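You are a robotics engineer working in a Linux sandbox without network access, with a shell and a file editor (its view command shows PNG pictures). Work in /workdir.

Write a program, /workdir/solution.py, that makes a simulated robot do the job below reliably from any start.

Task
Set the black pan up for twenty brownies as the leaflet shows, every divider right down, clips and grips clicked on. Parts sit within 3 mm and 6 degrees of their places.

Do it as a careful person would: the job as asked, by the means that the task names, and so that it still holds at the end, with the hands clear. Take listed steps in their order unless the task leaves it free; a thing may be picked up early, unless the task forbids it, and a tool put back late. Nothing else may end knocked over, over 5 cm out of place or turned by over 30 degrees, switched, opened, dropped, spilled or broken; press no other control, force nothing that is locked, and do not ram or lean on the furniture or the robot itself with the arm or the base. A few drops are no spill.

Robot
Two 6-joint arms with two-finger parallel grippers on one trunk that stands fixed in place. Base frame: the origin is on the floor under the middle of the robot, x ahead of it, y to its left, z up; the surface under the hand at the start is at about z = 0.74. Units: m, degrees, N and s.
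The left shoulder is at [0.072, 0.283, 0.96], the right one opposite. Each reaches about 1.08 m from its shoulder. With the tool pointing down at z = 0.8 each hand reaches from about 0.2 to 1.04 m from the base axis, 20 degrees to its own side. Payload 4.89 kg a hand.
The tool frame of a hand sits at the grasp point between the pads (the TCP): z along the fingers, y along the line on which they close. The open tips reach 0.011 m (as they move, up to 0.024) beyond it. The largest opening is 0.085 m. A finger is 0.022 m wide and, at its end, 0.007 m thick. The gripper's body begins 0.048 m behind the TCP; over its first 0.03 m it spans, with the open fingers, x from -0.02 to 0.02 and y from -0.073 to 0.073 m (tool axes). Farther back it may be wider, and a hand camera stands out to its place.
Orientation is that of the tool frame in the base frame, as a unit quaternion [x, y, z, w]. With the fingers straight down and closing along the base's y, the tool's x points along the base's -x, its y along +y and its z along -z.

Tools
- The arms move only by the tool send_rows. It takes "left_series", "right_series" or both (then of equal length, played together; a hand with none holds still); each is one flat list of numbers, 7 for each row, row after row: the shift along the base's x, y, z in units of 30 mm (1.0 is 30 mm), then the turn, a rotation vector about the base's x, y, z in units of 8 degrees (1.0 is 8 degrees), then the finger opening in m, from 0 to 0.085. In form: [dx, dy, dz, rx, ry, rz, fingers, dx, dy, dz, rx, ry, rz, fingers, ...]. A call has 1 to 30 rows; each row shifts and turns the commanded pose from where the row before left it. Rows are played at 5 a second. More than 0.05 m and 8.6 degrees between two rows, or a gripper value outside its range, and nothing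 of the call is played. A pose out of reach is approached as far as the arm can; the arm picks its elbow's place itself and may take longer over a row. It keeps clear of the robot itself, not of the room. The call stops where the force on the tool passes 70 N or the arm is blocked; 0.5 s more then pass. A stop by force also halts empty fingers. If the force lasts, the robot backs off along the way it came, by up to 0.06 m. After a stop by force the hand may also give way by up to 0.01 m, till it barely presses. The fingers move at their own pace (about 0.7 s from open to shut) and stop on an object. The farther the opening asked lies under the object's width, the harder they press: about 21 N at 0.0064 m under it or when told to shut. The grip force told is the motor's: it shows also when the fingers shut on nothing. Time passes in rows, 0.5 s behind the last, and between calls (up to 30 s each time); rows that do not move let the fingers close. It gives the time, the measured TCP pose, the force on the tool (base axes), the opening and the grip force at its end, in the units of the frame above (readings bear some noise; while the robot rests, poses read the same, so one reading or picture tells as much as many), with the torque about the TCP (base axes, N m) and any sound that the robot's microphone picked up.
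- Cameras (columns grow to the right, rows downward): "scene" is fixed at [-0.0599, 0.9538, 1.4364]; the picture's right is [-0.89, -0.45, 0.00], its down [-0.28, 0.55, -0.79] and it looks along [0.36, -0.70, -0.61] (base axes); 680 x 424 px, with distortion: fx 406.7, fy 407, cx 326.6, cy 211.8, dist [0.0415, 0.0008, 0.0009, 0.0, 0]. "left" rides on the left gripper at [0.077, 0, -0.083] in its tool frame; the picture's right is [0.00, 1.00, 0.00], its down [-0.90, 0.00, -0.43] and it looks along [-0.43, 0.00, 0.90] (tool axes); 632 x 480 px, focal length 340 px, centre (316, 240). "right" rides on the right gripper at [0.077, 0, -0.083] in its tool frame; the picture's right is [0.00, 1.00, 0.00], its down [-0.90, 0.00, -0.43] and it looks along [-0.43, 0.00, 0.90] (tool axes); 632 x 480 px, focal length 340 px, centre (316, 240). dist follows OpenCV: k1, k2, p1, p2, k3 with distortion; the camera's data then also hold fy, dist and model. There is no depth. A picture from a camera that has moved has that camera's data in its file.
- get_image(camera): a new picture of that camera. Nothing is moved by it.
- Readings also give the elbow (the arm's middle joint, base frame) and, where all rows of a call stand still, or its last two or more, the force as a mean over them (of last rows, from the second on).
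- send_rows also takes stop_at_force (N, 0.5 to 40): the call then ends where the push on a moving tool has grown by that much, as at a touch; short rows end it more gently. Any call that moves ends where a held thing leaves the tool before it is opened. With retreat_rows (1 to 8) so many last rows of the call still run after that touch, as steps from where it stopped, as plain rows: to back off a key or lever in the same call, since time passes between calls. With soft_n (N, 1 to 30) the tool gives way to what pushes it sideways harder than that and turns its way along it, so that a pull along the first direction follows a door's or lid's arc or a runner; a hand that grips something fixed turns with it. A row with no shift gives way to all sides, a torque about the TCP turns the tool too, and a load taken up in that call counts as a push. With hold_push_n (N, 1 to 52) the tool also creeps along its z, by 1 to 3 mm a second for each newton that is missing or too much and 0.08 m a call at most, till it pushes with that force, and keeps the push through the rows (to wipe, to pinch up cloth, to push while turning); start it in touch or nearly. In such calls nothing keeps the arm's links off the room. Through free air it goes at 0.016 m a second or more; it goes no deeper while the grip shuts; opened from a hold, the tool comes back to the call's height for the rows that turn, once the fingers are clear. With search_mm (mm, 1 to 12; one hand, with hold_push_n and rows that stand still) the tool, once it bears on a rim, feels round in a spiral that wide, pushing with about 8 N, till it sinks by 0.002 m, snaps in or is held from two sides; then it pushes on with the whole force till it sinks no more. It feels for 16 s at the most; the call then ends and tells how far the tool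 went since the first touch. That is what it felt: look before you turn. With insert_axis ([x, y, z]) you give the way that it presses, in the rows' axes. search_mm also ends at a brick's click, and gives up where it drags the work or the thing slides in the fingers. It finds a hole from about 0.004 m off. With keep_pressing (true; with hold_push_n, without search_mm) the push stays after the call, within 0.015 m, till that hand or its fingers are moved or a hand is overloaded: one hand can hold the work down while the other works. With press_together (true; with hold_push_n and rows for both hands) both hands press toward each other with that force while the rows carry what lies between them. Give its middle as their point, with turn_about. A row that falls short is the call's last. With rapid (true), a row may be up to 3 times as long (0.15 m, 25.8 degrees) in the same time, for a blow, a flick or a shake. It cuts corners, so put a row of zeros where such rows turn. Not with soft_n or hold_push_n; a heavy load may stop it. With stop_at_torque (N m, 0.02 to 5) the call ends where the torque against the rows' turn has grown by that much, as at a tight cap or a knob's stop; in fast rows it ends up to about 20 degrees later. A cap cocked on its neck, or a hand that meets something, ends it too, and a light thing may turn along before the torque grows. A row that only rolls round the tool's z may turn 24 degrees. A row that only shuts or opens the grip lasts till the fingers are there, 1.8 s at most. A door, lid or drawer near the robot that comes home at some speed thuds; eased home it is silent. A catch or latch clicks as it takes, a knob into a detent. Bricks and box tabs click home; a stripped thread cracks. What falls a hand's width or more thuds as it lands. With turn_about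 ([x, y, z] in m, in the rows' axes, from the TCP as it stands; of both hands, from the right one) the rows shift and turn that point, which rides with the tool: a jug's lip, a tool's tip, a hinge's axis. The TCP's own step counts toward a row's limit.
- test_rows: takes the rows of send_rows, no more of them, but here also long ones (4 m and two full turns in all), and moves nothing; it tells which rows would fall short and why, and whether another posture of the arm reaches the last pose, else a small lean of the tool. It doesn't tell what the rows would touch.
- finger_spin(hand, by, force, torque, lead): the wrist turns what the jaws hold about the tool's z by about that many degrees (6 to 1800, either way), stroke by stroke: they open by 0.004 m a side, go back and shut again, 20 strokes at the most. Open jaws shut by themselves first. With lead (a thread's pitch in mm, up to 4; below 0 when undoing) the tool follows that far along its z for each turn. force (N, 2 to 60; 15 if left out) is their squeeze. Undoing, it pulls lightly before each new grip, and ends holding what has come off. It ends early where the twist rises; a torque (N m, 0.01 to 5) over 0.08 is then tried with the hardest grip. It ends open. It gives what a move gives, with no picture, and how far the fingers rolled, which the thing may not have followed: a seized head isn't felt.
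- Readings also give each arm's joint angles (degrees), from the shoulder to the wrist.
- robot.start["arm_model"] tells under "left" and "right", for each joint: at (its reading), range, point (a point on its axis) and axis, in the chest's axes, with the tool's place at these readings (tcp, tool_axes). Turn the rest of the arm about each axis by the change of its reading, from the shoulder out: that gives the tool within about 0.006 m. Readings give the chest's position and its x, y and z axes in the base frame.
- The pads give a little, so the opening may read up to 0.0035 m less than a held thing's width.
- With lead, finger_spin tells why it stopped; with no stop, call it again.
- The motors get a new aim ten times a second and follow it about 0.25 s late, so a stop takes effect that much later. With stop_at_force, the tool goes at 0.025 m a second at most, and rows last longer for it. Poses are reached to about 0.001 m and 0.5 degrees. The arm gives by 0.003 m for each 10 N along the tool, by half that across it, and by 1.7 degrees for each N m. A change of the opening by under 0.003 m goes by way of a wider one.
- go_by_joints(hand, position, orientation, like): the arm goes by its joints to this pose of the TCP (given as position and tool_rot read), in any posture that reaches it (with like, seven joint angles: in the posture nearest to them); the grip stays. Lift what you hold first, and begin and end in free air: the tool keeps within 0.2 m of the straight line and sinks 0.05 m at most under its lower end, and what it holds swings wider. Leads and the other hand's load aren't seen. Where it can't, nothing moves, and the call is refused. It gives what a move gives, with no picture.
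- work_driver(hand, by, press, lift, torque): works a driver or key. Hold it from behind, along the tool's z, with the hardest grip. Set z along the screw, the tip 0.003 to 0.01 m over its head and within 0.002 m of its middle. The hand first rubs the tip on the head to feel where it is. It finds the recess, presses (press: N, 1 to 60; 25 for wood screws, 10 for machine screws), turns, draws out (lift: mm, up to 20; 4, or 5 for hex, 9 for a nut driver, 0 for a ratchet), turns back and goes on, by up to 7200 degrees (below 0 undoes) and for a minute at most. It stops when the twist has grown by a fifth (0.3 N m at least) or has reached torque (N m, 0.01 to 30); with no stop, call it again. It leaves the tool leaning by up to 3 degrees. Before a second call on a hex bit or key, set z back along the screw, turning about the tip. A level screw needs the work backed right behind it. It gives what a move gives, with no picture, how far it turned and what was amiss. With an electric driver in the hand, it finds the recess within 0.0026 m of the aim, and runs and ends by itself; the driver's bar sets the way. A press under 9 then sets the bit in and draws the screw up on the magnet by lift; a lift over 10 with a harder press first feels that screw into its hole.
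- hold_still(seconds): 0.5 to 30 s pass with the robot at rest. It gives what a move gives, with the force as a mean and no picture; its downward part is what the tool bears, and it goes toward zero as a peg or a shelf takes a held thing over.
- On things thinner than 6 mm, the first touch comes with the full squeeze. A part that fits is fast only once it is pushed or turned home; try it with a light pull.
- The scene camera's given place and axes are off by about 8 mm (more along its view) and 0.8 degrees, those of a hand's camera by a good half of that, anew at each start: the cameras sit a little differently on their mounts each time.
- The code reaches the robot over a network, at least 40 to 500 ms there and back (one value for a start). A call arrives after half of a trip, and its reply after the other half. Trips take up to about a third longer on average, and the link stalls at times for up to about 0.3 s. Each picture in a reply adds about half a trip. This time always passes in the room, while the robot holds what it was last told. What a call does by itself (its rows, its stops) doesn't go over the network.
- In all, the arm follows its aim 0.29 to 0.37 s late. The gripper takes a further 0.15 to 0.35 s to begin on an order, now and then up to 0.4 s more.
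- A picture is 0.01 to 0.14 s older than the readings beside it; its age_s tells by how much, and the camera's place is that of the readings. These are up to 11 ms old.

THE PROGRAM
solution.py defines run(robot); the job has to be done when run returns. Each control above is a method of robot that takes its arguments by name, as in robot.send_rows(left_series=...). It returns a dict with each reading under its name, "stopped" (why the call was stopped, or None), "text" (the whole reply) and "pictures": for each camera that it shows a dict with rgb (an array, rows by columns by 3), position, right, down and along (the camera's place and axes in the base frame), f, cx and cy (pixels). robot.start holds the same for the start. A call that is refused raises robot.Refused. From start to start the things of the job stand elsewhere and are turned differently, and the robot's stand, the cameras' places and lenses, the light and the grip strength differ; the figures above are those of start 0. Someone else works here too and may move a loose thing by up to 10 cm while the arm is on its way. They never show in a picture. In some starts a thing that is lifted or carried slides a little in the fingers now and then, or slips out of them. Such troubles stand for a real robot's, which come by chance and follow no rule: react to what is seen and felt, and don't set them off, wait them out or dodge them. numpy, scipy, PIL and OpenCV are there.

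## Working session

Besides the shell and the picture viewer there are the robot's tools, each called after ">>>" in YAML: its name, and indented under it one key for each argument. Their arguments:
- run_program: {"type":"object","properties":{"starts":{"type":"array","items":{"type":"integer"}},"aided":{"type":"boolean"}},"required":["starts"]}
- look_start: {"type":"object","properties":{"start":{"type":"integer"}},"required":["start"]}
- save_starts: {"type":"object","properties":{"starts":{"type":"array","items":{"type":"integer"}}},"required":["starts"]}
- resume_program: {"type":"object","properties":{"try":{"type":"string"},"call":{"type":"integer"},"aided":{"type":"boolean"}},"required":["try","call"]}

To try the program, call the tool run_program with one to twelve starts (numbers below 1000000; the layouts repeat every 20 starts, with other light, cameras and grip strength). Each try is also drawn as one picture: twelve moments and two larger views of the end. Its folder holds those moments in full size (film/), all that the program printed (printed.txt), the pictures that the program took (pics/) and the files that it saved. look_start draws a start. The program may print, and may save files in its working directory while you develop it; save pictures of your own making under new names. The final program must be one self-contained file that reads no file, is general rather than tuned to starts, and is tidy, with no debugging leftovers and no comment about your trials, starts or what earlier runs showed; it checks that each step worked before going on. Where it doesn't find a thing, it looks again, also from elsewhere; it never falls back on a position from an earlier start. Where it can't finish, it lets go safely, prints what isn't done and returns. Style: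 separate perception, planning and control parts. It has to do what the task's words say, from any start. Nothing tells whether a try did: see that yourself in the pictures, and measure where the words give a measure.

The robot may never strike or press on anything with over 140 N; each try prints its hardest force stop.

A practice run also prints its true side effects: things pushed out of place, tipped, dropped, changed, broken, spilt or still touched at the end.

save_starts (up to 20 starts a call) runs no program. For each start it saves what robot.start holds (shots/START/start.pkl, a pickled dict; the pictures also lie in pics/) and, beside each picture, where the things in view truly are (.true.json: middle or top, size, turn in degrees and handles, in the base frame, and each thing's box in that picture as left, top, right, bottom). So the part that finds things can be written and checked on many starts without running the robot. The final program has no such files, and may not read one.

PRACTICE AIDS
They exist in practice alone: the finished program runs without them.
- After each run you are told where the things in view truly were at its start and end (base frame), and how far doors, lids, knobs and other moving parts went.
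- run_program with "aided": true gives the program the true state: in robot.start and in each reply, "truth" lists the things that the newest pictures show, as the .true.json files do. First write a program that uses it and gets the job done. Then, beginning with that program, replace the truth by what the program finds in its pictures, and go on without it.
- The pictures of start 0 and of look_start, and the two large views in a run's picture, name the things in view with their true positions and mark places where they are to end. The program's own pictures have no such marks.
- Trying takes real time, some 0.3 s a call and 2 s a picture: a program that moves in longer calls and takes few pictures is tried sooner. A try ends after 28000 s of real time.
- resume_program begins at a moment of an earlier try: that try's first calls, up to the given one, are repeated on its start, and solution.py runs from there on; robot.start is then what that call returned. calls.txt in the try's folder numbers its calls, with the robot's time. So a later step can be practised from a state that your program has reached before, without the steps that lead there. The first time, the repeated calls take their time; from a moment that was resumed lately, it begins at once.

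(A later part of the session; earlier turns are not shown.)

```bash
cd /workdir; cat src/e_job.py
```

```text
# ======================================================================================
# The job
# ======================================================================================

ATTEMPTS = 10
TABLE_MIDDLE, TABLE_RADIUS = (0.48, 0.17), 0.55
OVERVIEWS = ((('left', 0.47, 0.5, 0), ('right', 0.45, -0.04, 0)),
             (('right', 0.45, -0.3, 0), ('right', 0.5, 0.1, 80), ('left', 0.45, 0.25, -80), ('left', 0.55, 0.68, 0)))
ALL_ROUND = ((-130, 30, 0.34), (-70, 30, 0.34), (0, 0, 0.4), (0, 35, 0.34), (70, 30, 0.34), (130, 30, 0.34))
TRIES = np.array([(0, 0), (0, 1.3), (0, -1.3), (1.5, 0), (-1.5, 0)]) * MM
HOVER = 14 * MM


class Lookout:
    """Takes the pictures and keeps the world's poses up to date."""

    def __init__(self, world, arms, seats):
        self.world, self.arms, self.seats = world, arms, seats

    def free_arm(self, place):
        """An arm with nothing in its hand, on the place's side if possible, with the other one parked."""
        return min(self.arms.values(), key=lambda arm: (arm.load is not None, SIDE[arm.hand] * (0.05 - place[1]))).alone()

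    def aim(self, arm, target, yaws, slant, reach):
        """Turns the camera on the target along the first heading that the arm can take; tells whether it could."""
        arm.asked = arm.asked if arm.load else WIDE_OPEN
        for extra, yaw in itertools.product((0, 0.07), yaws):
            tool = viewpoint(target, yaw, slant, reach + extra)
            if np.isfinite(strain(arm.hand, tool)) and self.world.clearance(gripper_boxes(WIDE_OPEN), tool) > 0.03:
                way = arm.way_to(tool)
                if way:
                    arm.follow(way, still=2)
                    return True
        return False

    def look_round(self, arm, target, directions):
        """Views of the target from those of the (heading, slant, distance) that the arm can take."""
        return [arm.look() for yaw, slant, reach in directions if self.aim(arm, target, [yaw], slant, reach)]

    def overview(self, spots):
        return [view for hand, x, y, yaw in spots
                for view in self.look_round(self.arms[hand].alone(), np.array([x, y, TABLE_Z]), [(yaw, 0, 0.48)])]

    def correct(self, views, thing):
        """Corrects the pose of a thing that stands on the table or in its base; tells whether it shows there."""
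        result = best_fit(views, thing.shape, thing.pose, IN_ITS_BASE if thing.on else STANDING, self.world.others(thing))
        if result.holds():
            self.world.put(thing, result.pose)
        return result.holds()

    def refit(self, views, thing):
        if not self.correct(views, thing):
            self.lose(thing)

    def confirm(self, views, thing):
        """Makes sure that whatever the views show of a thing is where it should be."""
        result = fit(views, thing.shape, thing.pose, BARELY, self.world.others(thing), reaches=(4, 3, 2))
        if result.count >= 25 and result.support < 0.35:
            self.lose(thing)

    def lose(self, thing):
        thing.lost, thing.on = True, None
        raise Setback(f'the {thing.shape.name} is not where it was')

    def spot(self, views, thing, centre, radius, fallen=False):
        """Searches the views for a thing that stands on the table, or has fallen; tells whether it shows."""
        if fallen:
            seats = [seat.pose for seat in self.seats if seat.shape is thing.shape and seat.base.known]
            frame = any_pose(views, self.world, thing, centre, radius, seats)
        else:
            frame = standing_pose(views, self.world, thing, centre, radius)
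        if frame is not None:
            self.world.put(thing, frame if thing.pose is None else nearest_turn(frame, thing.pose))
        return frame is not None

    def find_near(self, thing, turn):
        """Looks for a thing from all round its last place; `turn` varies the viewpoints."""
        place, fallen = np.r_[thing.middle[:2], TABLE_Z + 0.025], thing.shape not in (PAN, HOLDER)
        views = self.look_round(self.free_arm(place), place, [(yaw + turn, *rest) for yaw, *rest in ALL_ROUND])
        for base in (self.world.pan, self.world.holder):
            if base.known and np.linalg.norm(base.middle - place) < 0.22:
                self.correct(views, base)
        return any(self.spot(views, thing, place, radius, fallen) for radius in (0.12, 0.22))

    def find(self, thing):
        """Looks for a lost thing, first round its last place and then all over the table."""
        thing.searches += 1
        turn = wrap(23 * (thing.searches - 1), 60)
        if thing.pose is not None and self.find_near(thing, turn):
            return
        views = []
        for spots in OVERVIEWS:
            views += self.overview(spots)
            if self.spot(views, thing, TABLE_MIDDLE, TABLE_RADIUS, thing.shape not in (PAN, HOLDER)):
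                thing.lost = True
                if self.find_near(thing, turn + 15):
                    return
        raise Setback(f'the {thing.shape.name} is nowhere to be seen')

    def calibrate(self):
        """Finds the pan and fits both cameras' mounts to views of it from all sides. Gives all the views."""
        overviews = []
        for spots in OVERVIEWS:
            overviews += self.overview(spots)
            for _, rough in search(overviews, PAN, standing_poses(overviews, PAN, TABLE_MIDDLE, 0.3), number=3)[:1]:
                across = wrap(heading(rough.pose) - 90, 180)
                directions = [(across - 90, 0, 0.27), (across, 25, 0.36), (across + 90, 12, 0.27), (across + 90, 30, 0.36)]
                views = [view for hand in ('right', 'left')
                         for view in self.look_round(self.arms[hand].alone(), apply(rough.pose, PAN.middle), directions)]
                result = fit(views + overviews, PAN, rough.pose, reaches=(14, 10, 6, 4, 3, 2, 2), calibrate=True)
                if result.holds(0.75):
                    self.world.put(self.world.pan, result.pose)
                    return overviews, views
                for arm in self.arms.values():
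                    arm.camera.mount = np.eye(4)
        raise Setback('the pan is nowhere to be seen')

    def survey(self):
        """Finds everything that the job needs, and the leaflet that it has to keep clear of."""
        world = self.world
        overviews, close_views = self.calibrate()
        frame = leaflet_pose(overviews[1:2] + close_views[1::2])
        if frame is not None:
            world.put(world.leaflet, frame)
        for thing in world.things:
            if thing.lost and thing.shape in (HOLDER, INSERT, *BLOCKS):
                if not self.spot(overviews, thing, TABLE_MIDDLE, TABLE_RADIUS):
                    self.find(thing)
        self.read_holder()
        world.note_worktop()

    def read_holder(self):
        """Notes which slots hold the brass dividers and which the steel ones."""
        world, holder = self.world, self.world.holder
        across = wrap(heading(holder.pose) - 90, 180)
        views = self.look_round(self.free_arm(holder.middle), holder.middle, [(across, 20, 0.33), (across + 90, 0, 0.33)])
        self.refit(views, holder)
        slots = sorted((holder.pose @ slot for slot in holder_slots()), key=lambda slot: brassiness(views, slot))
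        for divider, slot in zip([thing for thing in world.things if thing.shape in DIVIDERS], slots):
            world.put(divider, slot)
            divider.on = holder
        self.refit(views, holder)

    def review_pan(self, arm):
        """Measures the pan and the insert in it from above, and gives the views."""
        pan, insert = self.world.pan, self.world.insert
        across = wrap(heading(pan.pose) - 90, 180)
        if not self.aim(arm, pan.middle, [across, across + 90, across - 90], 5, 0.3):
            raise Setback('the pan cannot be seen from above')
        views = [arm.look()]
        self.refit(views, pan)
        if insert.on is pan:
            self.correct(views, insert)
        return views

    def inspect(self, arm):
        """Shows a held divider to the other hand's camera, to learn how it sits in the fingers."""
        load = arm.load
        shown = [pose(*MEETING_PLACE, yaw) @ pose(*-load.part.shape.middle) for yaw in (0, 180)]
        shown = min(shown, key=lambda frame: strain(arm.hand, load.tool_at(frame)))
        arm.alone().travel(load.tool_at(shown), still=2)
        facing = 90 * SIDE[arm.hand]
        views = self.look_round(arm.other, load.part.middle, [(facing - 22, 50, 0.3), (facing + 22, 50, 0.3)])
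        arm.alone()
        self.correct_load(views, arm)

    def correct_load(self, views, arm):
        """Learns from the other hand's views how a part sits in the fingers."""
        arm.check_load()
        load = arm.load
        play = IN_THE_FINGERS[[0, 2, 1, 3, 5, 4]] if load.grasp.roll % 180 else IN_THE_FINGERS
        result = best_fit(views, load.part.shape, load.part.pose, play, self.world.others(load.part))
        if result.holds(0.5):
            load.pose = load.grasp.squared(inverse(arm.pose) @ result.pose)
            self.world.put(load.part, arm.pose @ load.pose)


class Job:
    def __init__(self, robot):
        self.world, readings = World(), dict(robot.start)
        left, right = (Arm(robot, hand, readings, self.world) for hand in HANDS)
        left.other, right.other = right, left
        self.arms = {'left': left, 'right': right}
        self.seats = leaflet_steps(self.world)
        self.lookout = Lookout(self.world, self.arms, self.seats)

    @property
    def loaded_arm(self):
        return next((arm for arm in self.arms.values() if arm.load), None)

    # Taking ----------------------------------------------------------------------------

    def choose(self, seat):
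        """The free part for a seat: one that has strayed goes first, else the nearest."""
        taken = [other.part for other in self.seats]
        free = [thing for thing in self.world.things if thing.shape is seat.shape and thing not in taken]
        return min(free, key=lambda thing: (thing.on is not None, distance(thing.pose, seat.pose)))

    def way_in(self, arm, load, seat, *via):
        """The way round in which the arm can bring its load into the seat; None if it cannot."""
        for _, turn in seat_choices(self.world, arm.hand, load, via[-1] if via else arm.pose, seat):
            there = load.tool_at(seat.pose @ turn)
            if arm.alone().reaches(*via, raised(there, 0.1), there):
                return turn
        return None

    def fetch(self, part, seat=None):
        """Gets a part into a hand with a grasp that is fit for work, and for the seat if one is given."""
        choices = pick_choices(self.world, part)

        def way_there(grasp):
            tool = part.pose @ grasp.frame
            return raised(tool, 0.08), tool, raised(tool, 0.08)

        for _, hand, grasp in [choice for choice in choices if choice[2].fit_for_work][:30]:
            arm, load = self.arms[hand], Load(part, grasp, inverse(grasp.frame))
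            if self.way_in(arm, load, seat, *way_there(grasp)) is not None if seat else arm.alone().reaches(*way_there(grasp)):
                self.pick(arm, part, grasp)
                return arm
        relays = [(cost + more, self.arms[hand], grasp, frame, second) for cost, hand, grasp in choices[:60]
                  for more, frame, second in handover_choices(hand, self.arms[hand].other.hand, part.shape, grasp)[:2]]
        for _, arm, grasp, frame, second in cheapest_first(relays)[:30]:
            if arm.alone().reaches(*way_there(grasp), frame @ grasp.frame) and arm.other.reaches(frame @ second.frame):
                self.pick(arm, part, grasp)
                self.hand_over(arm, frame, second)
                return arm.other
        self.draw_clear(part)
        self.lookout.lose(part)

    def draw_clear(self, part):
        """Presses the shut fingertips lightly on a part that is hemmed in, and draws it into the open."""
        for hand, tool, shift in itertools.islice(drag_choices(self.world, part), 30):
            arm, before = self.arms[hand], tool @ pose(z=-APPROACH)
            if arm.alone().reaches(raised(before, 0.08), tool, pose(*shift) @ tool):
                arm.asked = 0
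                arm.travel(before)
                arm.feel(raised(tool, 3 * MM), 3)
                arm.feel(raised(tool, -8 * MM), 4, stride=MM)
                arm.wipe(shift, 5)
                arm.move(raised(arm.pose, 8 * MM))
                arm.withdraw(0)
                self.world.put(part, pose(*shift) @ part.pose)
                return

    def pick(self, arm, part, grasp):
        lookout, witness = self.lookout, part.on or part
        at_rest = witness.shape not in DIVIDERS and standing(witness.pose)
        yaw = heading(part.pose @ grasp.frame @ FINGERS_DOWN)
        if at_rest and lookout.aim(arm, witness.middle, [yaw, 0, yaw + 180], 10, 0.19 if witness.shape in BLOCKS else 0.33):
            lookout.refit([arm.look()], witness)
        try:
            load = arm.grasp(part, grasp)
            if load is None:
                lookout.lose(part)
            if at_rest:
                lookout.confirm([arm.look()], witness)
        except Setback:
            arm.withdraw(grasp.opening)
            raise
        load.sure, part.on, arm.load = at_rest, None, load
        arm.feel(raised(arm.pose, 0.02), 15)

    def hand_over(self, giver, frame, grasp):
        """Holds the part out at a pose, where the other hand takes it with the grasp."""
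        taker, part = giver.other, giver.load.part
        giver.travel(giver.load.tool_at(frame))
        taker.asked = grasp.opening
        taker.travel(part.pose @ grasp.frame @ pose(z=-0.12), still=2)
        if part.shape in BLOCKS:
            self.lookout.correct_load([taker.look()], giver)
        load = taker.grasp(part, grasp)
        if load is None:
            taker.withdraw(grasp.opening, 0.12)
            giver.check_load()
            raise Setback(f'the {part.shape.name} could not be handed over')
        opening, giver.load, taker.load = giver.load.grasp.opening, None, load
        giver.withdraw(opening, 0.12)

    def put_down(self, arm):
        """Sets whatever the arm holds on a free place on the table."""
        load = arm.load
        for _, frame in itertools.islice(rest_choices(self.world, arm.hand, load, arm.pose), 30):
            tool = load.tool_at(frame)
            if arm.alone().reaches(raised(tool, 0.1), tool):
                arm.travel(raised(tool, HOVER))
                arm.feel(raised(tool, -8 * MM), 4 if load.part.shape is INSERT else 3, stride=2 * MM)
                arm.let_go()
                self.world.put(load.part, frame)
                load.part.lost = load.part.shape in DIVIDERS
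                return
        raise Setback(f'there is no place to put the {load.part.shape.name} down')

    # Seating ---------------------------------------------------------------------------

    def height_left(self, arm, home):
        return (inverse(home) @ arm.pose @ arm.load.pose)[2, 3]

    def lean_in(self, arm, seat, home):
        """Dips one end in, the insert's by a corner, feels for the wall at that end, levels the part and lowers it."""
        load, shape = arm.load, seat.shape
        end = -1 if load.grasp.frame[0, 3] > 0 else 1
        roll, aside = (3, 2.5 * MM) if shape is INSERT else (0, 0)
        dipped, short = seat.lip - 5 * MM, (2 if load.sure else 3.5) * MM

        def tool(offset, pitch=5, roll=0):
            return load.tool_at(tipped(home, shape, end, offset, pitch, roll))

        arm.settle(tool((-short, -aside, seat.lip + HOVER), roll=roll))
        if arm.feel(tool((-short, -aside, dipped), roll=roll), 2, stride=2 * MM):
            return False
        if aside:
            arm.feel(tool((-short, 0.8 * aside, dipped), roll=roll), 3, stride=1.5 * MM)
            if arm.feel(tool((-short, 0.8 * aside, dipped)), 2, stride=2 * MM):
                return False
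        arm.feel(tool((6 * MM, 0, dipped)), 2.2, stride=0.6 * MM)
        corner = apply(inverse(home) @ arm.pose @ load.pose, [end * shape.high[0], 0, 0])
        shift = end * corner[0] - shape.high[0] + 0.2 * MM
        if arm.feel(tool((shift, 0, dipped), pitch=0), 3, stride=2 * MM):
            return False
        arm.feel(tool((shift, 0, -4 * MM), pitch=0), 4, give=2)
        return self.height_left(arm, home) < 13 * MM

    def slot_in(self, arm, seat, home):
        """Lowers a short divider till the fingers stand on the long ones; it drops the rest when let go."""
        arm.settle(arm.load.tool_at(raised(home, seat.lip + HOVER)))
        arm.feel(arm.load.tool_at(raised(home, 14 * MM)), 4, give=2)
        return self.height_left(arm, home) < 28 * MM

    def click_on(self, arm, seat, home):
        """Presses a clip or a grip on till it snaps; where no snap is heard, a light pull tells."""
        arm.settle(arm.load.tool_at(raised(home, seat.lip + HOVER)))
        arm.sounds = ''
        arm.feel(arm.load.tool_at(raised(home, -8 * MM)), 9, stride=2 * MM, give=2)
        if 'snap' in arm.sounds:
            return True
        arm.feel(raised(arm.pose, 2 * MM), 15)
        return arm.feel(raised(arm.pose, 8 * MM), 4, stride=MM)

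    def press_down(self, arm, seat):
        """Presses on a part with the shut fingers; tells whether it is right down."""
        tool = nearest_turn(seat.pose @ pose(z=seat.shape.size[2] + tip_reach(0)) @ FINGERS_DOWN, arm.pose)
        if not np.isfinite(strain(arm.hand, tool)):
            tool = tool @ HALF_TURN
        if distance(arm.pose, tool) > 2 * APPROACH or angle(arm.pose, tool) > 5 or np.linalg.norm((arm.pose - tool)[:2, 3]) > 4 * MM:
            arm.travel(raised(tool, APPROACH / 2))
        arm.grip(0)
        arm.feel(raised(tool, -4 * MM), 6 if seat.shape in DIVIDERS else 9, give=2)
        height = arm.pose[2, 3] - tool[2, 3]
        arm.move(raised(arm.pose, APPROACH))
        return abs(height) < 2.2 * MM

    def place(self, arm, seat):
        load, turn = arm.load, self.way_in(arm, arm.load, seat)
        if turn is None:
            self.put_down(arm)
            raise Setback(f'the {seat.shape.name} cannot be put in as it is held')
        home = seat.pose @ turn
        method = {INSERT: self.lean_in, LONG: self.lean_in, SHORT: self.slot_in}.get(seat.shape, self.click_on)
        arm.travel(load.tool_at(raised(home, seat.lip + HOVER + 4 * MM)), still=2)
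        self.lookout.confirm([arm.look()], self.world.pan)
        for offset in TRIES:
            if method(arm, seat, home @ pose(*offset)):
                arm.let_go()
                self.world.put(load.part, home)
                return
            arm.feel(raised(arm.pose, max(0, seat.lip + HOVER - self.height_left(arm, home))), 8)
        raise Setback(f'the {seat.shape.name} does not go in')

    def fill(self, seat):
        """Brings a part into its seat and makes sure of it."""
        arm = self.loaded_arm
        part = arm.load.part if arm else self.choose(seat)
        fell_in = arm is None and seat.holds(part)
        if fell_in:
            arm = self.lookout.free_arm(part.middle)
        else:
            if arm is None and part.shape not in DIVIDERS and not standing(part.pose):
                self.put_down(self.fetch(part))
            arm = arm or self.fetch(part, seat)
            if not arm.load.sure:
                self.remeasure(arm)
            self.place(arm, seat)
        if (part.shape in DIVIDERS or fell_in and part.shape in BLOCKS) and not self.press_down(arm, seat):
            self.lookout.lose(part)
        part.on = seat.base
        views = self.lookout.review_pan(arm)
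        self.lookout.confirm(views, part)
        seat.part = part

    # Recovering ------------------------------------------------------------------------

    def remeasure(self, arm):
        """Learns how a part sits in the hand: a divider is inspected, anything else is put down and taken afresh."""
        if arm.load.part.shape in DIVIDERS:
            self.lookout.inspect(arm)
        else:
            name = arm.load.part.shape.name
            self.put_down(arm)
            raise Setback(f'the {name} has to be taken afresh')

    def recover(self):
        """After a setback: finds what is lost and measures the pan again."""
        for thing in self.world.things:
            if thing.lost and thing is not self.world.leaflet:
                self.lookout.find(thing)
        if self.loaded_arm:
            self.loaded_arm.load.sure = False
        self.lookout.review_pan(self.lookout.free_arm(self.world.pan.middle))

    def attempt(self, step, *arguments, recover=None):
        """Runs a step till it works, or gives up; tells which."""
        for count in range(ATTEMPTS):
            try:
                if count and recover:
                    recover()
                step(*arguments)
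                return True
            except Setback as setback:
                print('Setback:', setback)
        return False

    def check_all(self):
        """Looks at the finished pan; a part that doesn't show in its seat is seen to again."""
        views = self.lookout.review_pan(self.lookout.free_arm(self.world.pan.middle))
        for seat in self.seats:
            try:
                if seat.part is None:
                    self.fill(seat)
                else:
                    self.lookout.confirm(views, seat.part)
            except Setback:
                seat.part = None
                raise

    def leave(self):
        """Frees the hands and takes them clear of the work."""
        if self.loaded_arm:
            self.put_down(self.loaded_arm)
        for arm in self.arms.values():
            arm.park()

    def run(self):
        done = (self.attempt(self.lookout.survey)
                and all(self.attempt(self.fill, seat, recover=self.recover) for seat in self.seats)
                and self.attempt(self.check_all, recover=self.recover))
        self.attempt(self.leave)
        missing = [seat.shape.name for seat in self.seats if seat.part is None]
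        print('The pan is set up.' if done else 'Not done: ' + (', '.join(missing) or 'the last check'))


def run(robot):
    Job(robot).run()
```

```bash
cd /workdir; cat src/b_perception.py
```

```text
# ======================================================================================
# Perception
# ======================================================================================

CAMERA_TILT = 25.5
CAMERA_IN_TOOL = pose(0.077, 0, -0.083, pitch=-CAMERA_TILT) @ pose(yaw=90)
ORIENTATIONS = 8
HIDDEN_SLITS = 0.08


def freedom(x, y, z, roll, pitch, yaw):
    """How far a pose may be off along (mm) and about (degrees) its own axes."""
    return np.r_[np.array([x, y, z]) * MM, np.radians([roll, pitch, yaw])]


STANDING = freedom(20, 20, 0.01, 0.005, 0.005, 20)
ANY_WAY = freedom(20, 20, 20, 20, 20, 20)
BARELY = freedom(0.7, 0.7, 0.3, 0.1, 0.1, 0.3)
IN_ITS_BASE = freedom(2, 2, 0.01, 0.005, 0.005, 1)
IN_THE_FINGERS = freedom(8, 0.7, 8, 1, 6, 0.5)
MOUNT_PLAY = freedom(4, 4, 4, 0.5, 0.5, 0.5)


def orientation(along):
    """Which of the orientations an edge has that runs this way in a picture."""
    return np.round(np.arctan2(along[..., 0], -along[..., 1]) * ORIENTATIONS / np.pi).astype(int) % ORIENTATIONS


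class Camera:
    """What is learnt about one hand's camera: its seat on the mount and its colour of the table."""

    def __init__(self):
        self.mount = np.eye(4)
        self.white = None


class View:
    """One picture of a hand's camera, with the pose of the tool that took it."""

    def __init__(self, camera, picture, tcp, opening, other_hand):
        self.camera = camera
        self.focal = np.array([picture['f'], picture.get('fy', picture['f'])])
        self.centre = np.array([picture['cx'], picture['cy']]) - 0.5
        rgb = np.asarray(picture['rgb'], np.float32)
        if picture.get('dist') is not None:
            matrix = np.array([[self.focal[0], 0, self.centre[0]], [0, self.focal[1], self.centre[1]], [0, 0, 1]])
            rgb = cv2.undistort(rgb, matrix, np.array(picture['dist'], float))
        axes = Rotation.from_matrix(np.array([picture['right'], picture['down'], picture['along']]).T)
        self.tool = pose(*tcp)
        self.tool[:3, :3] = axes.as_matrix() @ CAMERA_IN_TOOL[:3, :3].T
        self.size = np.array(rgb.shape[1::-1])
        self.blind = self._mask([(self.tool, gripper_boxes(opening)[3:]), other_hand])
        if camera.white is None:
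            pixels = rgb[~self.blind]
            low, high = np.percentile(pixels.sum(1), (50, 85))
            camera.white = np.median(pixels[(pixels.sum(1) >= low) & (pixels.sum(1) <= high)], axis=0)
        self.rgb = cv2.GaussianBlur(rgb, (0, 0), 0.5) / camera.white
        self.familiar = np.zeros((ORIENTATIONS, *self.size[::-1]), np.uint8)
        self._signals, self._responses = {}, {}

    @property
    def eye(self):
        return self.tool @ CAMERA_IN_TOOL @ self.camera.mount

    def project(self, points):
        local = apply(inverse(self.eye), points)
        return local[..., :2] / np.maximum(local[..., 2:], 1e-3) * self.focal + self.centre, local[..., 2]

    def rays(self, pixels):
        return np.c_[(pixels - self.centre) / self.focal, np.ones(len(pixels))] @ self.eye[:3, :3].T

    def shows(self, pixels, depths, border=4):
        inside = (depths > 0.02) & (pixels > border).all(-1) & (pixels < self.size - 1 - border).all(-1)
        return inside & ~self.at(self.blind, pixels)

    def at(self, image, pixels, *layer):
        index = np.clip(pixels + 0.5, 0, self.size - 1).astype(np.int32)
        return image[(*layer, index[..., 1], index[..., 0])]

    def _mask(self, bodies, margin=4):
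        mask = np.zeros(self.size[::-1], np.uint8)
        for frame, boxes in bodies:
            for points in corners(boxes):
                pixels, depths = self.project(apply(frame, points))
                if (depths > 0.005).sum() >= 3:
                    cv2.fillConvexPoly(mask, cv2.convexHull(pixels[depths > 0.005].astype(np.int32)), 1)
        return cv2.dilate(mask, np.ones((2 * margin + 1,) * 2, np.uint8)) > 0

    def discount(self, others):
        """Keeps the edges of things whose places are known out of later searches."""
        self.familiar[:], self._responses = 0, {}
        for shape, frame in others:
            pixels, depths = self.project(apply(frame, shape.lines))
            for start, end in pixels[(depths > 0.02).all(1)]:
                for layer in orientation(end - start) + np.arange(-1, 2):
                    cv2.line(self.familiar[layer % ORIENTATIONS], np.rint(start).astype(int), np.rint(end).astype(int), 1, 4)

    def signal(self, colour):
        """An image that is high on things of this colour. Steel mirrors, so it has none of its own."""
        if colour not in self._signals:
            r, g, b = np.moveaxis(self.rgb, 2, 0)
            excess = {'teal': (g, r), 'red': (r, g), 'brass': (g, b), 'wood': (r, b)}
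            if colour in excess:
                more, less = excess[colour]
                image = np.clip((more - less) / (more + less + 0.1) / 0.3, 0, 1)[..., None]
            else:
                image = 1 - self.rgb.mean(2, keepdims=True) if colour == 'black' else self.rgb
            self._signals[colour] = np.ascontiguousarray(image, np.float32)
        return self._signals[colour]

    def likeness(self, colour):
        """From 0 to 1, how much each pixel looks like the colour."""
        key = 'like ' + colour
        if key not in self._signals:
            r, g, b = np.moveaxis(cv2.GaussianBlur(self.rgb, (0, 0), 1.0), 2, 0)
            light = (r + g + b) / 3
            grey = np.maximum(np.abs(r - b), np.abs(r - g)) / (light + 0.15) < 0.25
            self._signals[key] = {
                'black': grey & (light < 0.45),
                'steel': grey & (light > 0.22),
                'ink': light < 0.8 * cv2.dilate(light, np.ones((41, 41), np.uint8)),
                'teal': (g > 1.25 * r + 0.02) & (b > 1.15 * r),
                'red': (r > 1.6 * g + 0.03) & (b > 0.55 * g),
                'brass': (g > 1.5 * b + 0.02) & (r > g) & (r < 1.6 * g),
                'wood': (r > 1.35 * b + 0.02) & (r < 1.75 * g),
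            }[colour].astype(np.float32)
        return self._signals[key]

    def edge_strength(self, colour, reach, pixels, along):
        """From 0 to 1, how strongly edges that run `along` show within `reach` of the pixels."""
        if (colour, reach) not in self._responses:
            image = cv2.GaussianBlur(self.signal(colour), (0, 0), 0.8).reshape(*self.size[::-1], -1)
            gy, gx = np.gradient(image, axis=(0, 1))
            best = (gx ** 2 + gy ** 2).argmax(2)[..., None]
            gx, gy = (np.take_along_axis(g, best, 2)[..., 0] for g in (gx, gy))
            strength = np.clip(np.hypot(gx, gy) / (0.03 if colour in ('steel', 'ink') else 0.08), 0, 1) * ~self.blind
            direction = np.arctan2(gy, gx)
            disc = cv2.getStructuringElement(cv2.MORPH_ELLIPSE, (2 * reach - 1,) * 2)
            layers = [strength * np.cos(direction - k * np.pi / ORIENTATIONS) ** 16 * (1 - 0.8 * self.familiar[k])
                      for k in range(ORIENTATIONS)]
            layers = [cv2.GaussianBlur(cv2.dilate(layer.astype(np.float32), disc), (0, 0), reach / 2) for layer in layers]
            self._responses[colour, reach] = np.rint(255 * np.array(layers)).astype(np.uint8)
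        return self.at(self._responses[colour, reach], pixels, orientation(along)) / np.float32(255)


def contour(view, shape, frame, others):
    """The points of the shape's edges at which, in this view, it ends against something else.

    Gives the points (shape's frame), their pixels, and the normals that point off the shape.
    """
    points = apply(frame, shape.points)
    pixels, depths = view.project(points)
    along = view.project(points + shape.directions @ frame[:3, :3].T * MM)[0] - pixels
    length = np.linalg.norm(along, axis=1)
    keep = view.shows(pixels, depths) & (length * depths > 0.3 * MM * view.focal[0])
    index, pixels, depths = np.flatnonzero(keep), pixels[keep], depths[keep]
    normals = along[keep][:, ::-1] * [-1, 1] / length[keep, None]

    def depth(boxes, where, offset):
        return first_hit(apply(inverse(where), view.eye[:3, 3]), view.rays(pixels + offset * normals) @ where[:3, :3], boxes)

    plus, minus = depth(shape.boxes, frame, 0.1), depth(shape.boxes, frame, -0.1)
    normals = np.where((plus > minus)[:, None], normals, -normals)
    keep = (np.abs(np.minimum(plus, minus) - depths) < 2 * MM) & np.isinf(np.maximum(plus, minus))
    index, pixels, depths, normals = index[keep], pixels[keep], depths[keep], normals[keep]
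    keep = np.isinf(depth(shape.boxes, frame, 2.0))
    for other, where in others:
        keep &= np.minimum(depth(other.boxes, where, 1.5), depth(other.boxes, where, -1.5)) > depths - 1.5 * MM
    return shape.points[index[keep]], pixels[keep], normals[keep]


def edge_offsets(view, colour, pixels, normals, reach):
    """How far along each normal the picture's edge lies (NaN for none); near and strong edges win."""
    step = 0.25
    offsets = np.arange(-reach - 1.25, reach + 1.3, step)
    sideways = normals[:, ::-1] * [-1, 1]
    profile = 0
    for shift in (-1.5, 0, 1.5):
        grid = (pixels[:, None] + offsets[:, None] * normals[:, None] + shift * sideways[:, None]).astype(np.float32)
        values = cv2.remap(view.signal(colour), grid[..., 0], grid[..., 1], cv2.INTER_CUBIC, borderMode=cv2.BORDER_REPLICATE)
        profile = profile + values.reshape(len(pixels), len(offsets), -1) / 3
    drop = profile[:, :-6] - profile[:, 6:]
    slope = np.sqrt((drop ** 2).mean(2)) if colour == 'steel' else np.maximum(drop[..., 0], 0)
    offsets = offsets[4:-4]
    before, here, after = slope[:, :-2], slope[:, 1:-1], slope[:, 2:]
    peak = (here >= before) & (here > after) & (here > (0.025 if colour == 'steel' else 0.06))
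    merit = np.where(peak, np.sqrt(here) * np.exp(-(offsets / reach) ** 2), 0)
    rows, best = np.arange(len(pixels)), merit.argmax(1)
    a, b, c = before[rows, best], here[rows, best], after[rows, best]
    return np.where(merit[rows, best] > 0, offsets[best] + step / 2 * (a - c) / np.minimum(a - 2 * b + c, -1e-9), np.nan)


class Fit:
    """A fitted pose, the share of the expected edge points that show, their number, and its uncertainty."""

    def __init__(self, frame, support, count, spread):
        self.pose, self.support, self.count, self.spread = frame, support, count, spread

    def holds(self, support=0.6, count=30):
        return self.support >= support and self.count >= count


def fit(views, shape, frame, play=STANDING, others=(), reaches=(8, 5, 3, 2, 2), calibrate=False):
    """Moves the shape till its contour lies on the pictures' edges.

    With `calibrate` the cameras' mounts are fitted along with it.
    """
    cameras = list({id(view.camera): view.camera for view in views}.values()) if calibrate else []
    prior = 1 / np.concatenate([play, [0.4]] + [MOUNT_PLAY] * len(cameras)) ** 2
    guess, swell, support, count, information = frame, 0.0, 0.0, 0, np.diag(prior)
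    for reach in reaches:
        matches, count = [], 0
        for view in views:
            points, pixels, normals = contour(view, shape, frame, others)
            if len(points):
                offsets = edge_offsets(view, shape.colour, pixels + swell * normals, normals, reach) + swell
                found = np.isfinite(offsets)
                matches.append((view, points[found], (pixels + offsets[:, None] * normals)[found], normals[found]))
                count += len(points)
        if sum(len(match[1]) for match in matches) < 6:
            return Fit(guess, 0.0, count, play)
        for _ in range(4):
            rows, misses = [], []
            for view, points, targets, normals in matches:
                local = apply(inverse(view.eye) @ frame, points)
                pull = normals * view.focal / local[:, 2:]
                pull = np.c_[pull, -(pull * local[:, :2]).sum(1) / local[:, 2]]
                on_shape = pull @ view.eye[:3, :3].T @ frame[:3, :3]
                on_mount = -np.c_[pull, np.cross(local, pull)]
                rows.append(np.hstack([on_shape, np.cross(points, on_shape), np.ones((len(points), 1))]
                                      + [on_mount * (camera is view.camera) for camera in cameras]))
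                misses.append(((targets - view.project(apply(frame, points))[0]) * normals).sum(1) - swell)
            rows, misses = np.vstack(rows), np.concatenate(misses)
            weights = 0.5 / (1 + (misses / max(0.5, reach / 4)) ** 2)
            state = np.concatenate([untwist(inverse(guess) @ frame), [swell]] + [untwist(c.mount) for c in cameras])
            information = rows.T @ (rows * weights[:, None]) + np.diag(prior)
            step = np.linalg.solve(information, rows.T @ (weights * misses) - prior * state)
            frame, swell = frame @ twist(step[:6]), float(np.clip(swell + step[6], -1.2, 1.2))
            for camera, change in zip(cameras, step[7:].reshape(-1, 6)):
                camera.mount = camera.mount @ twist(change)
        support = (np.abs(misses) < 1.2).sum() / count
    return Fit(frame, support, count, np.sqrt(np.diag(np.linalg.inv(information))[:6]))


def rate(views, shape, frames, reach):
    """For many poses at once, how well the shape's colour and outline show there (0 to 1)."""
    points, directions = shape.outline
    scores = []

    def project(view, chunk, model):
        relative = (inverse(view.eye) @ chunk).astype(np.float32)
        local = model.astype(np.float32) @ relative[:, :3, :3].transpose(0, 2, 1) + relative[:, None, :3, 3]
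        pixels = local[..., :2] / np.maximum(local[..., 2:], 1e-3) * np.float32(view.focal) + np.float32(view.centre)
        return pixels, view.shows(pixels, local[..., 2])

    for chunk in np.array_split(frames, 1 + len(frames) // 3000):
        total = count = 0
        for view in views:
            pixels, seen = project(view, chunk, shape.patches)
            total, count = total + (view.at(view.likeness(shape.colour), pixels) * seen).sum(1), count + seen.sum(1)
        score = (total + 0.2) / (count + 0.5)
        likely = score > 0.4
        total = count = 0
        for view in views:
            pixels, seen = project(view, chunk[likely], points)
            along = project(view, chunk[likely], points + directions * 5 * MM)[0] - pixels
            total, count = total + (view.edge_strength(shape.colour, reach, pixels, along) * seen).sum(1), count + seen.sum(1)
        score[likely] *= total / np.maximum(count + 4, 0.7 * len(points))
        scores.append(score * likely)
    return np.concatenate(scores)


def distinct(frames, scores, shape, number, apart, allowed=None):
    """The best-rated poses that differ from each other; half a turn makes no difference."""
    extent = np.diag(shape.size) / 2
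    chosen = []
    for index in np.argsort(-scores)[:3000]:
        middle, axes = apply(frames[index], shape.middle), extent @ frames[index][:3, :3].T
        if all(np.linalg.norm(middle - m) + np.minimum(np.linalg.norm(axes - a, axis=1), np.linalg.norm(axes + a, axis=1)).max()
               > apart for _, m, a in chosen) and (allowed is None or allowed(frames[index])):
            chosen.append((index, middle, axes))
            if len(chosen) == number:
                break
    return frames[[index for index, _, _ in chosen]]


def climb(views, shape, frame, play, random):
    """Improves a pose by trying ever smaller changes. Gives the pose and its rating."""
    free = (play > freedom(1, 1, 1, 1, 1, 1)) * np.r_[[1.0] * 3, np.minimum(1 / shape.size.max() * 2, [40] * 3)]
    for reach, size in ((6, 6 * MM), (6, 4 * MM), (4, 3 * MM), (2, 2 * MM), (2, 1 * MM)):
        steps = random.normal(size=(40 * np.count_nonzero(free), 6)) * free * size
        steps[0] = 0
        changes = np.tile(np.eye(4), (len(steps), 1, 1))
        changes[:, :3, :3], changes[:, :3, 3] = Rotation.from_rotvec(steps[:, 3:]).as_matrix(), steps[:, :3]
        scores = rate(views, shape, frame @ changes, reach)
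        frame = frame @ changes[scores.argmax()]
    return frame, scores.max()


def search(views, shape, frames, play=STANDING, others=(), number=8, allowed=None):
    """Looks for the shape at and near these poses. Gives (rating, fit) pairs, the best first."""
    if not len(frames):
        return []
    random, found = np.random.default_rng(0), []
    for frame in distinct(frames, rate(views, shape, frames, 6), shape, number, 0.02, allowed):
        frame, _ = climb(views, shape, frame, play, random)
        result = fit(views, shape, frame, play, others, reaches=(4, 3, 2, 2))
        found.append((rate(views, shape, result.pose[None], 2)[0], result))
    return sorted(found, key=lambda pair: -pair[0] * pair[1].support)


def standing_poses(views, shape, centre, radius, turn=180):
    """Upright poses on the table round a place, wherever the views show some of the shape's colour."""
    size = shape.size.max()
    step = np.clip(size / 20, 5 * MM, 12 * MM)
    line = np.arange(-radius, radius + step / 2, step)
    places = np.stack(np.meshgrid(line + centre[0], line + centre[1], [TABLE_Z]), -1).reshape(-1, 3)
    likely = np.zeros(len(places), bool)
    for view in views:
        pixels, depths = view.project(places + [0, 0, shape.patches[:, 2].mean()])
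        near = cv2.dilate(view.likeness(shape.colour), np.ones((5, 5), np.uint8))
        likely |= view.shows(pixels, depths) & (view.at(near, pixels) > 0) | (size > 0.1) & view.at(view.blind, pixels)
    turns = np.array([pose(yaw=yaw) for yaw in np.arange(0, turn, np.degrees(2 * step / size))])
    frames = np.tile(turns, (likely.sum(), 1, 1))
    frames[:, :3, 3] = np.repeat(places[likely], len(turns), axis=0)
    return frames


def straight_edges(views, colour, centre, radius, number=60):
    """Straight edges in space near a place that several views agree on, as pairs of end points."""
    heights = TABLE_Z + np.arange(0, 0.12, 0.006)
    lows, highs = (grid.ravel() for grid in np.meshgrid(*[np.arange(len(heights))] * 2))
    shares = np.linspace(0.1, 0.9, 7)[:, None]
    found = []
    for source in views:
        image = np.clip(source.signal(colour).mean(2) * 170, 0, 255).astype(np.uint8)
        segments = cv2.createLineSegmentDetector().detect(image)[0]
        for ends in () if segments is None else segments.reshape(-1, 2, 2):
            length, rays, eye = np.linalg.norm(ends[1] - ends[0]), source.rays(ends), source.eye[:3, 3]
            known = source.at(source.familiar, ends[0] * (1 - shares) + ends[1] * shares, orientation(ends[1] - ends[0]))
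            if length < 18 or rays[:, 2].max() > -0.2 or known.mean() > 0.7:
                continue
            first, last = (eye + np.outer(heights - eye[2], ray / ray[2]) for ray in rays)
            if np.linalg.norm((first[5] + last[5])[:2] / 2 - centre[:2]) > radius:
                continue
            points, score = first[lows, None] * (1 - shares) + last[highs, None] * shares, 0
            for view in views:
                pixels, depths = view.project(points)
                strength = view.edge_strength(colour, 2, pixels, pixels[:, -1:] - pixels[:, :1])
                score = score + np.where(view.shows(pixels, depths), strength, 0.3).mean(1)
            best = (score - 0.01 * np.abs(lows - highs)).argmax()
            found.append((score[best] + length / 400, first[lows[best]], last[highs[best]]))
    return [ends for _, *ends in sorted(found, key=lambda edge: -edge[0])[:number]]


def fallen_poses(views, shape, centre, radius):
    """Poses of a part, lying any way round a place, that put one of its long edges on an edge in the views."""
    frames = [np.empty((0, 4, 4))]
    for ends in straight_edges(views, shape.colour, centre, radius + shape.size[0] / 4):
        for first, last in (ends, ends[::-1]) if shape is INSERT else (ends,):
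            x, y, z = last - first
            line = pose(*(first + last) / 2, np.degrees(np.arctan2(y, x)), np.degrees(np.arctan2(-z, np.hypot(x, y))))
            slack = max(0.005, shape.size[0] - np.linalg.norm(last - first)) / 2
            rolls = np.array([line @ pose(roll=roll) for roll in (range(-40, 41, 4) if shape is INSERT else range(0, 360, 15))])
            frames += [rolls @ pose(shift, shape.high[1]) for shift in np.linspace(-slack, slack, 3 + int(slack / 0.006))]
    frames = np.concatenate(frames)
    return frames[np.linalg.norm(frames[:, :2, 3] - centre[:2], axis=1) < radius]


def slit_contrast(views, shape, frame):
    """How clearly the notches or the groove show where this pose has them; None if they face away."""
    contrasts = []
    for view in views:
        pixels, depths = view.project(apply(frame, shape.slits))
        to_eye = apply(inverse(frame), view.eye[:3, 3])
        facing = abs(to_eye[1]) if shape in DIVIDERS else -to_eye[2]
        seen = view.shows(pixels, depths).all(1) & view.at(view.likeness(shape.colour), pixels[:, ::2]).all(1)
        if facing > 0.3 * np.linalg.norm(to_eye) and seen.any():
            before, middle, after = np.log(view.at(view.rgb, pixels[seen]) + 0.05).transpose(1, 0, 2)
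            ridge = np.abs(middle - (before + after) / 2) - np.abs(before - after) / 2
            contrasts.append(np.maximum(ridge, 0).mean())
    return np.mean(contrasts) if contrasts else None


def right_way_round(views, world, thing, frame):
    """Of the fits that fill about the same space, the one that rests best and has its slits where they show."""
    shape, candidates = thing.shape, []
    for roll in (0, 180) if shape in DIVIDERS else (0, 90, 180, 270):
        rolled = frame @ pose(*shape.middle, roll=roll) @ pose(*-shape.middle)
        result = fit(views, shape, rolled, ANY_WAY, world.others(thing), reaches=(4, 3, 2, 2))
        contrast = slit_contrast(views, shape, result.pose)
        unrest = abs(world.clearance(shape.boxes, result.pose, thing)) / 0.025 if shape in BLOCKS else 0
        candidates.append(((HIDDEN_SLITS if contrast is None else contrast) + 0.5 * result.support - unrest, result))
    return max(candidates, key=lambda pair: pair[0])[1]


def best_fit(views, shape, frame, play, others):
    """The best fit near a pose that may be a centimetre off."""
    fits = [fit(views, shape, frame, play, others, reaches=(4, 3, 2, 2))]
    if fits[0].support < 0.85:
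        fits += [fit(views, shape, frame, play, others, reaches=(12, 8, 5, 3, 2, 2))]
        fits += [result for _, result in search(views, shape, frame[None], play, others)]
    return max(fits, key=lambda result: result.support)


def recognise(views, world, thing, frames, play):
    """The fit, at or near one of these poses, at which the thing shows and can rest; None if there is none."""
    def rests(frame, slack=4 * MM):
        return -4 * MM - slack < world.clearance(thing.shape.boxes, frame, thing) < 5 * MM + slack

    for rating, result in search(views, thing.shape, frames, play, world.others(thing), 10, rests):
        if rating > 0.2 and result.holds() and rests(result.pose, 0):
            return result
    return None


def standing_pose(views, world, thing, centre, radius):
    """The pose of a thing that stands on the table round a place; None if it doesn't show."""
    result = recognise(views, world, thing, standing_poses(views, thing.shape, centre, radius), STANDING)
    return result and result.pose


def any_pose(views, world, thing, centre, radius, likely=()):
    """The pose of a part that lies any way round a place; None if it doesn't show.

    One of the `likely` poses, or standing on the table, is preferred where it fits about as well.
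    """
    shape, others = thing.shape, world.others(thing)
    for view in views:
        view.discount(others)
    frames = np.concatenate([poses(views, shape, centre, radius) for poses in (fallen_poses, standing_poses)])
    result = recognise(views, world, thing, frames, ANY_WAY)
    if result is None:
        return None
    if shape is not INSERT:
        result = right_way_round(views, world, thing, result.pose)
    upright = pose(*result.pose[:2, 3], TABLE_Z, heading(result.pose))
    for frame, play in [(frame, BARELY) for frame in likely] + [(upright, STANDING)]:
        frame = nearest_turn(frame, result.pose)
        if distance(frame, result.pose) < 0.012 and angle(frame, result.pose) < 15:
            simple = fit(views, shape, frame, play, others, reaches=(3, 2, 2))
            if simple.support > result.support - 0.1:
                return simple.pose if play is STANDING else frame
    return result.pose


def leaflet_pose(views):
    """Where the leaflet stands, facing the robot; None if it doesn't show."""
    frames = np.array([pose(x, y, TABLE_Z, yaw) for x, y, yaw in itertools.product(
        np.arange(0.55, 1.05, 0.015), np.arange(-0.25, 0.55, 0.015), np.arange(-114, -65, 6))])
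    random = np.random.default_rng(0)
    found = [climb(views, LEAFLET, frame, STANDING, random)
             for frame in distinct(frames, rate(views, LEAFLET, frames, 6), LEAFLET, 4, 0.04)]
    frame, rating = max(found, key=lambda pair: pair[1])
    return frame if rating > 0.45 else None


def brassiness(views, frame):
    """How much brass shows where a short divider at this pose would be."""
    shares = []
    for view in views:
        pixels, depths = view.project(apply(frame, SHORT.patches))
        shares += list(view.at(view.likeness('brass'), pixels)[view.shows(pixels, depths)])
    return np.mean(shares) if shares else 0.0
```

```bash
cd /workdir; cat dev/mk.sh dev/s.sh dev/ed.py; cat dev/debug.py; cat dev/x_drop.py; ls dev runs | head -120
```

```text
#!/bin/bash
# mk.sh [debug [experiment.py]]
cd /workdir; cat src/*.py > solution.py
[ -n "$1" ] && cat dev/debug.py >> solution.py
[ -n "$2" ] && cat $2 >> solution.py
python3 -c "import ast;ast.parse(open('solution.py').read())" && wc -l solution.py
#!/bin/bash
# short summary of runs
for d in /workdir/runs/$1*; do echo "## $(basename $d)"; grep "TRIAL\|DROP\|wipe\|spot.*True)\|STOP\|SETB\|Error\|held F\|inspect\|_on False\|_in False\|press False\|down at\|hand_over\|RSS\|choices 0" $d/log.txt | sed 's/pics.*True)//' | cut -c1-${2:-150}; tail -1 $d/printed.txt; done
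def sub(f,a,b,n=1):
    s=open(f).read(); assert s.count(a)>=1,(f,a); open(f,'w').write(s.replace(a,b,n))
def cut(f,a,b,new):
    s=open(f).read(); i=s.index(a); j=s.index(b,i) if b else len(s); open(f,'w').write(s[:i]+new+s[j:])
g,p,c,d,e=['/workdir/src/%s.py'%n for n in ('a_geometry','b_perception','c_planning','d_control','e_job')]


# ---- development harness (not part of the program) ----
import pickle as _pk, traceback as _tb, time as _time
np.set_printoptions(precision=1, suppress=True, linewidth=220)
_LOG = open('log.txt', 'w'); _N = [0]; _J = [None]; _TRUTH = {}
def log(*a):
    print('%6.1f' % _J[0].arms['left'].readings['t'], *a, file=_LOG); _LOG.flush()
def _e(T):
    u = untwist(T); return np.r_[u[:3] * 1000, np.degrees(u[3:])]
_KEY = {'pan': 'baking pan', 'insert': 'insert', 'holder': 'holder'}
def _true(thing):
    L = [t for t in _J[0].arms['left'].readings.get('truth') or [] if _KEY.get(thing.shape.name, thing.shape.name) in t['name']]
    if not L or thing.pose is None: return ''
    t = min(L, key=lambda t: np.linalg.norm(t['centre'] - thing.middle))
    return 'err %s yaw %.1f tilt %.1f/%s' % ((thing.middle - t['centre']) * 1000, wrap(heading(thing.pose) - t['yaw'], 90), tilt(thing.pose), t['tilt'])
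_look = Arm.look
def look(self):
    get = self.robot.get_image; keep = {}
    reply = get(camera=self.hand); self.readings.update(reply); p = reply['pictures'][self.hand]
    other = (self.other.pose, gripper_boxes(self.other.opening))
    v = View(self.camera, p, self.pose[:3, 3], self.opening, other)
    _N[0] += 1; v.n = _N[0]
    ok, png = cv2.imencode('.png', p['rgb'][..., ::-1]); open('%03d.png' % _N[0], 'wb').write(png.tobytes())
    _pk.dump(dict(pic={k: x for k, x in p.items() if k != 'rgb'}, hand=self.hand, tcp=self.pose[:3, 3], opening=self.opening, other=other, truth=reply.get('truth'),
                  mount=self.camera.mount, white=self.camera.white, t=self.readings['t'],
                  world=[(t.shape.name, t.pose, t.lost, self.world.things.index(t.on) if t.on else None) for t in self.world.things]), open('%03d.pkl' % _N[0], 'wb'))
    log('   pic', _N[0], self.hand)
    return v
Arm.look = look
def _wrap(cls, name, before=None, after=None):
    f = getattr(cls, name)
    def g(self, *a, **k):
        s = before(self, *a, **k) if before else None
        try: r = f(self, *a, **k)
        except Setback as e:
            if not getattr(e, 'seen', 0): log('SETBACK in', name, e); e.seen = 1
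            raise
        if after: after(self, s, r, *a, **k)
        return r
    setattr(cls, name, g)
_FITS = []
_fit0 = fit
def fit(*a, **k):
    r = _fit0(*a, **k); _FITS.append(r); return r
def _sup(): return ' '.join('%.2f/%d' % (f.support, f.count) for f in sorted(_FITS, key=lambda f: -f.support)[:2])
def _clear(self, *a, **k): _FITS.clear()
def _b_refit(self, views, thing, *a, **k): _FITS.clear(); return thing.pose.copy()
_wrap(Lookout, 'correct', _b_refit, lambda self, s, r, views, thing, *a, **k: log('  correct', thing.shape.name, r, _sup(), _e(inverse(s) @ thing.pose), _true(thing)))
_wrap(Lookout, 'confirm', _clear, lambda self, s, r, views, thing: log('  confirm', thing.shape.name, _sup(), _true(thing)))
_wrap(Lookout, 'spot', lambda self, *a, **k: (_FITS.clear(), _time.time())[1], lambda self, s, r, views, thing, *a, **k: log('  spot', thing.shape.name, r, _sup(), _true(thing), '%.0fs' % (_time.time() - s), 'pics', [v.n for v in views], 'index', self.world.things.index(thing), a[1:], thing.pose is not None and thing.middle * 1000))
_wrap(Lookout, 'lose', lambda self, thing: log('  lose', thing.shape.name, _sup(), _true(thing)))
_wrap(Lookout, 'find', lambda self, thing: log(' find', thing.shape.name))
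_wrap(Lookout, 'correct_load', lambda self, v, arm: (_FITS.clear(), arm.load.pose.copy())[1], lambda self, s, r, v, arm: (self.world.put(arm.load.part, arm.pose @ arm.load.pose), log('  inspect', _sup(), _e(inverse(s) @ arm.load.pose), _true(arm.load.part))))
_wrap(Job, 'fill', lambda self, seat: log('== fill', seat.shape.name, seat.frame[:3, 3] * 1000))
_wrap(Job, 'check_all', lambda self: log('== check'))
_wrap(Job, 'put_down', lambda self, arm: (log(' put_down', arm.hand), arm.load.part)[1], lambda self, s, r, arm: log('  down at', s.middle * 1000))
_wrap(Job, 'hand_over', lambda self, arm, frame, g: log(' hand_over', attitude(arm.hand, arm.load.tool_at(frame)), attitude(arm.other.hand, frame @ g.frame), 'at', g.frame[:3, 3] * 1000))
_wrap(Job, 'pick', lambda self, arm, part, g, *a, **k: log(' pick', arm.hand, part.shape.name, part.middle * 1000, 'roll', g.roll, 'at', g.frame[:3, 3] * 1000, 'open %.0f' % (g.opening * 1000), 'att', attitude(arm.hand, part.pose @ g.frame)))
_wrap(Arm, 'grasp', None, lambda self, s, r, part, g: log('  held', r is not None, self.opening, self.readings[self.hand + '_finger_force'], r and _e(r.pose @ g.frame), self.readings[self.hand + '_wrist_force']))
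for _m in ('lean_in', 'slot_in', 'click_on'):
    _wrap(Job, _m, None, lambda self, s, r, arm, seat, home, *a, _m=_m: log(' ', _m, r, _e(inverse(home) @ arm.pose @ arm.load.pose), arm.sounds[-60:]))
_wrap(Job, 'press_down', None, lambda self, s, r, arm, home, *a: log('  press', r))
_pc = pick_choices
def pick_choices(world, part):
    t = _time.time(); r = _pc(world, part); log('  choices', len(r), sum(c[2].fit_for_work for c in r), '%.1fs' % (_time.time() - t)); return r
_wrap(Arm, 'feel', None, lambda self, s, r, goal, force, *a, **k: log('    feel', force, r, _e(inverse(goal) @ self.pose), self.readings[self.hand + '_wrist_force'], self.readings[self.hand + '_ft_torque']))
_wrap(Arm, 'settle', lambda self, goal: self.readings['t'], lambda self, s, r, goal: log('    settle %.1fs' % (self.readings['t'] - s), _e(inverse(goal) @ self.pose)))
_wrap(Arm, 'move', None, None)
_wrap(Arm, 'wipe', lambda self, *a: self.pose, lambda self, s, r, *a: log('  wipe', (self.pose - s)[:3, 3] * 1000, self.readings[self.hand + '_wrist_force'], self.readings['stopped']))
_send0 = Arm._send
def _send(self, rows, **k):
    r = _send0(self, rows, **k)
    if r and 'stop_at_force' not in k: log('    STOPPED', self.hand, self.readings['stopped'])
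    return r
Arm._send = _send
_wrap(Arm, 'reaches', None, lambda self, s, r, *g: r or log('    no reach', self.hand, g[-1][:3, 3] * 1000, attitude(self.hand, g[-1])))
def run(robot):
    _J[0] = job = Job(robot)
    try: job.run() if 'experiment' not in globals() else experiment(job, robot)
    except Exception: print(_tb.format_exc()[-900:]); log(_tb.format_exc())
    import resource; log('RSS', resource.getrusage(resource.RUSAGE_SELF).ru_maxrss // 1024, 'CPU %.0f' % _time.process_time())

# injected drops in the real flow
_place0 = Job.place
_V = {}
def _place(self, arm, seat):
    i = self.seats.index(seat)
    if i not in _V: return _place0(self, arm, seat)
    share = _V.pop(i); load = arm.load; turn = self.way_in(arm, load, seat)
    goal = load.tool_at(raised(seat.pose @ turn, seat.lip + 0.018))
    way = [arm.pose] + route(self.world, arm.hand, arm.pose, goal, 0.002, load)
    frames = [arm.pose] + [f for a, b in zip(way, way[1:]) for f in between(arm.hand, a, b, 0.02)[1:] + [b]]
    k = max(2, int(share * len(frames))); frames = (frames + [goal] * 3)[:k + 4]
    rows = arm._rows(frames)
    for r in rows[k:]: r[6] = load.grasp.width + 0.008
    arm.load = None; arm._send(rows); arm.asked = rows[-1][6]; arm.grip(arm.asked)
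    self.world.put(load.part, arm.pose @ load.pose); load.part.lost = True
    log('DROP', load.part.shape.name, 'share %.2f' % share, load.part.middle * 1000)
    raise Setback('injected drop')
Job.place = _place
def experiment(job, robot):
    rng = np.random.default_rng(int(robot.start['pictures']['left']['rgb'].astype(np.int64).sum() % 100003))
    for i in [0, 1 + rng.integers(3), 4 + rng.integers(4), 8 + rng.integers(2), 10 + rng.integers(2)]: _V[int(i)] = rng.uniform(0.1, 0.95)
    job.run()
dev:
P.pkl
P1.pkl
P2.pkl
P3.pkl
an.py
cal.pkl
crop.py
debug.py
e1.py
e10.py
e2.py
e3.py
e4.py
e5.py
e6.py
e7.py
e8.py
e9.py
ed.py
g1.py
g2.py
g3.py
g4.py
geo.py
lay.py
lib0.py
lib1.py
lv.py
m0.png
m12.png
m18.png
m6.png
mk.sh
mont.py
mont2.py
off.py
s.sh
src_v1
t1.py
t10.py
t11.py
t2.py
t3.py
t4.py
t5.py
t6.py
t7.py
t8.py
t9.py
v.png
v1.png
v2.png
x_drag.py
x_drop.py
x_flat.py
x_flip.py
x_ho.py
x_sing.py

runs:
002_start0
003_start0
004_start0
005_start0
006_start0
007_start0
008_start0
009_start0
010_start0
011_start1
011_start2
012_start10
012_start11
012_start12
012_start13
012_start14
012_start3
012_start4
012_start5
012_start6
012_start7
012_start8
012_start9
013_start0
013_start5
014_start0
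014_start5
015_start15
015_start16
015_start17
015_start18
015_start19
015_start4
015_start5
015_start8
016_start0
016_start4
017_start4
018_start4
019_start4
020_start4
021_start1
021_start2
021_start3
021_start6
021_start7
021_start9
022_start3
023_start3
024_start3
024_start6
025_start3
025_start7
026_start7
027_start1
027_start2
027_start7
027_start9
```

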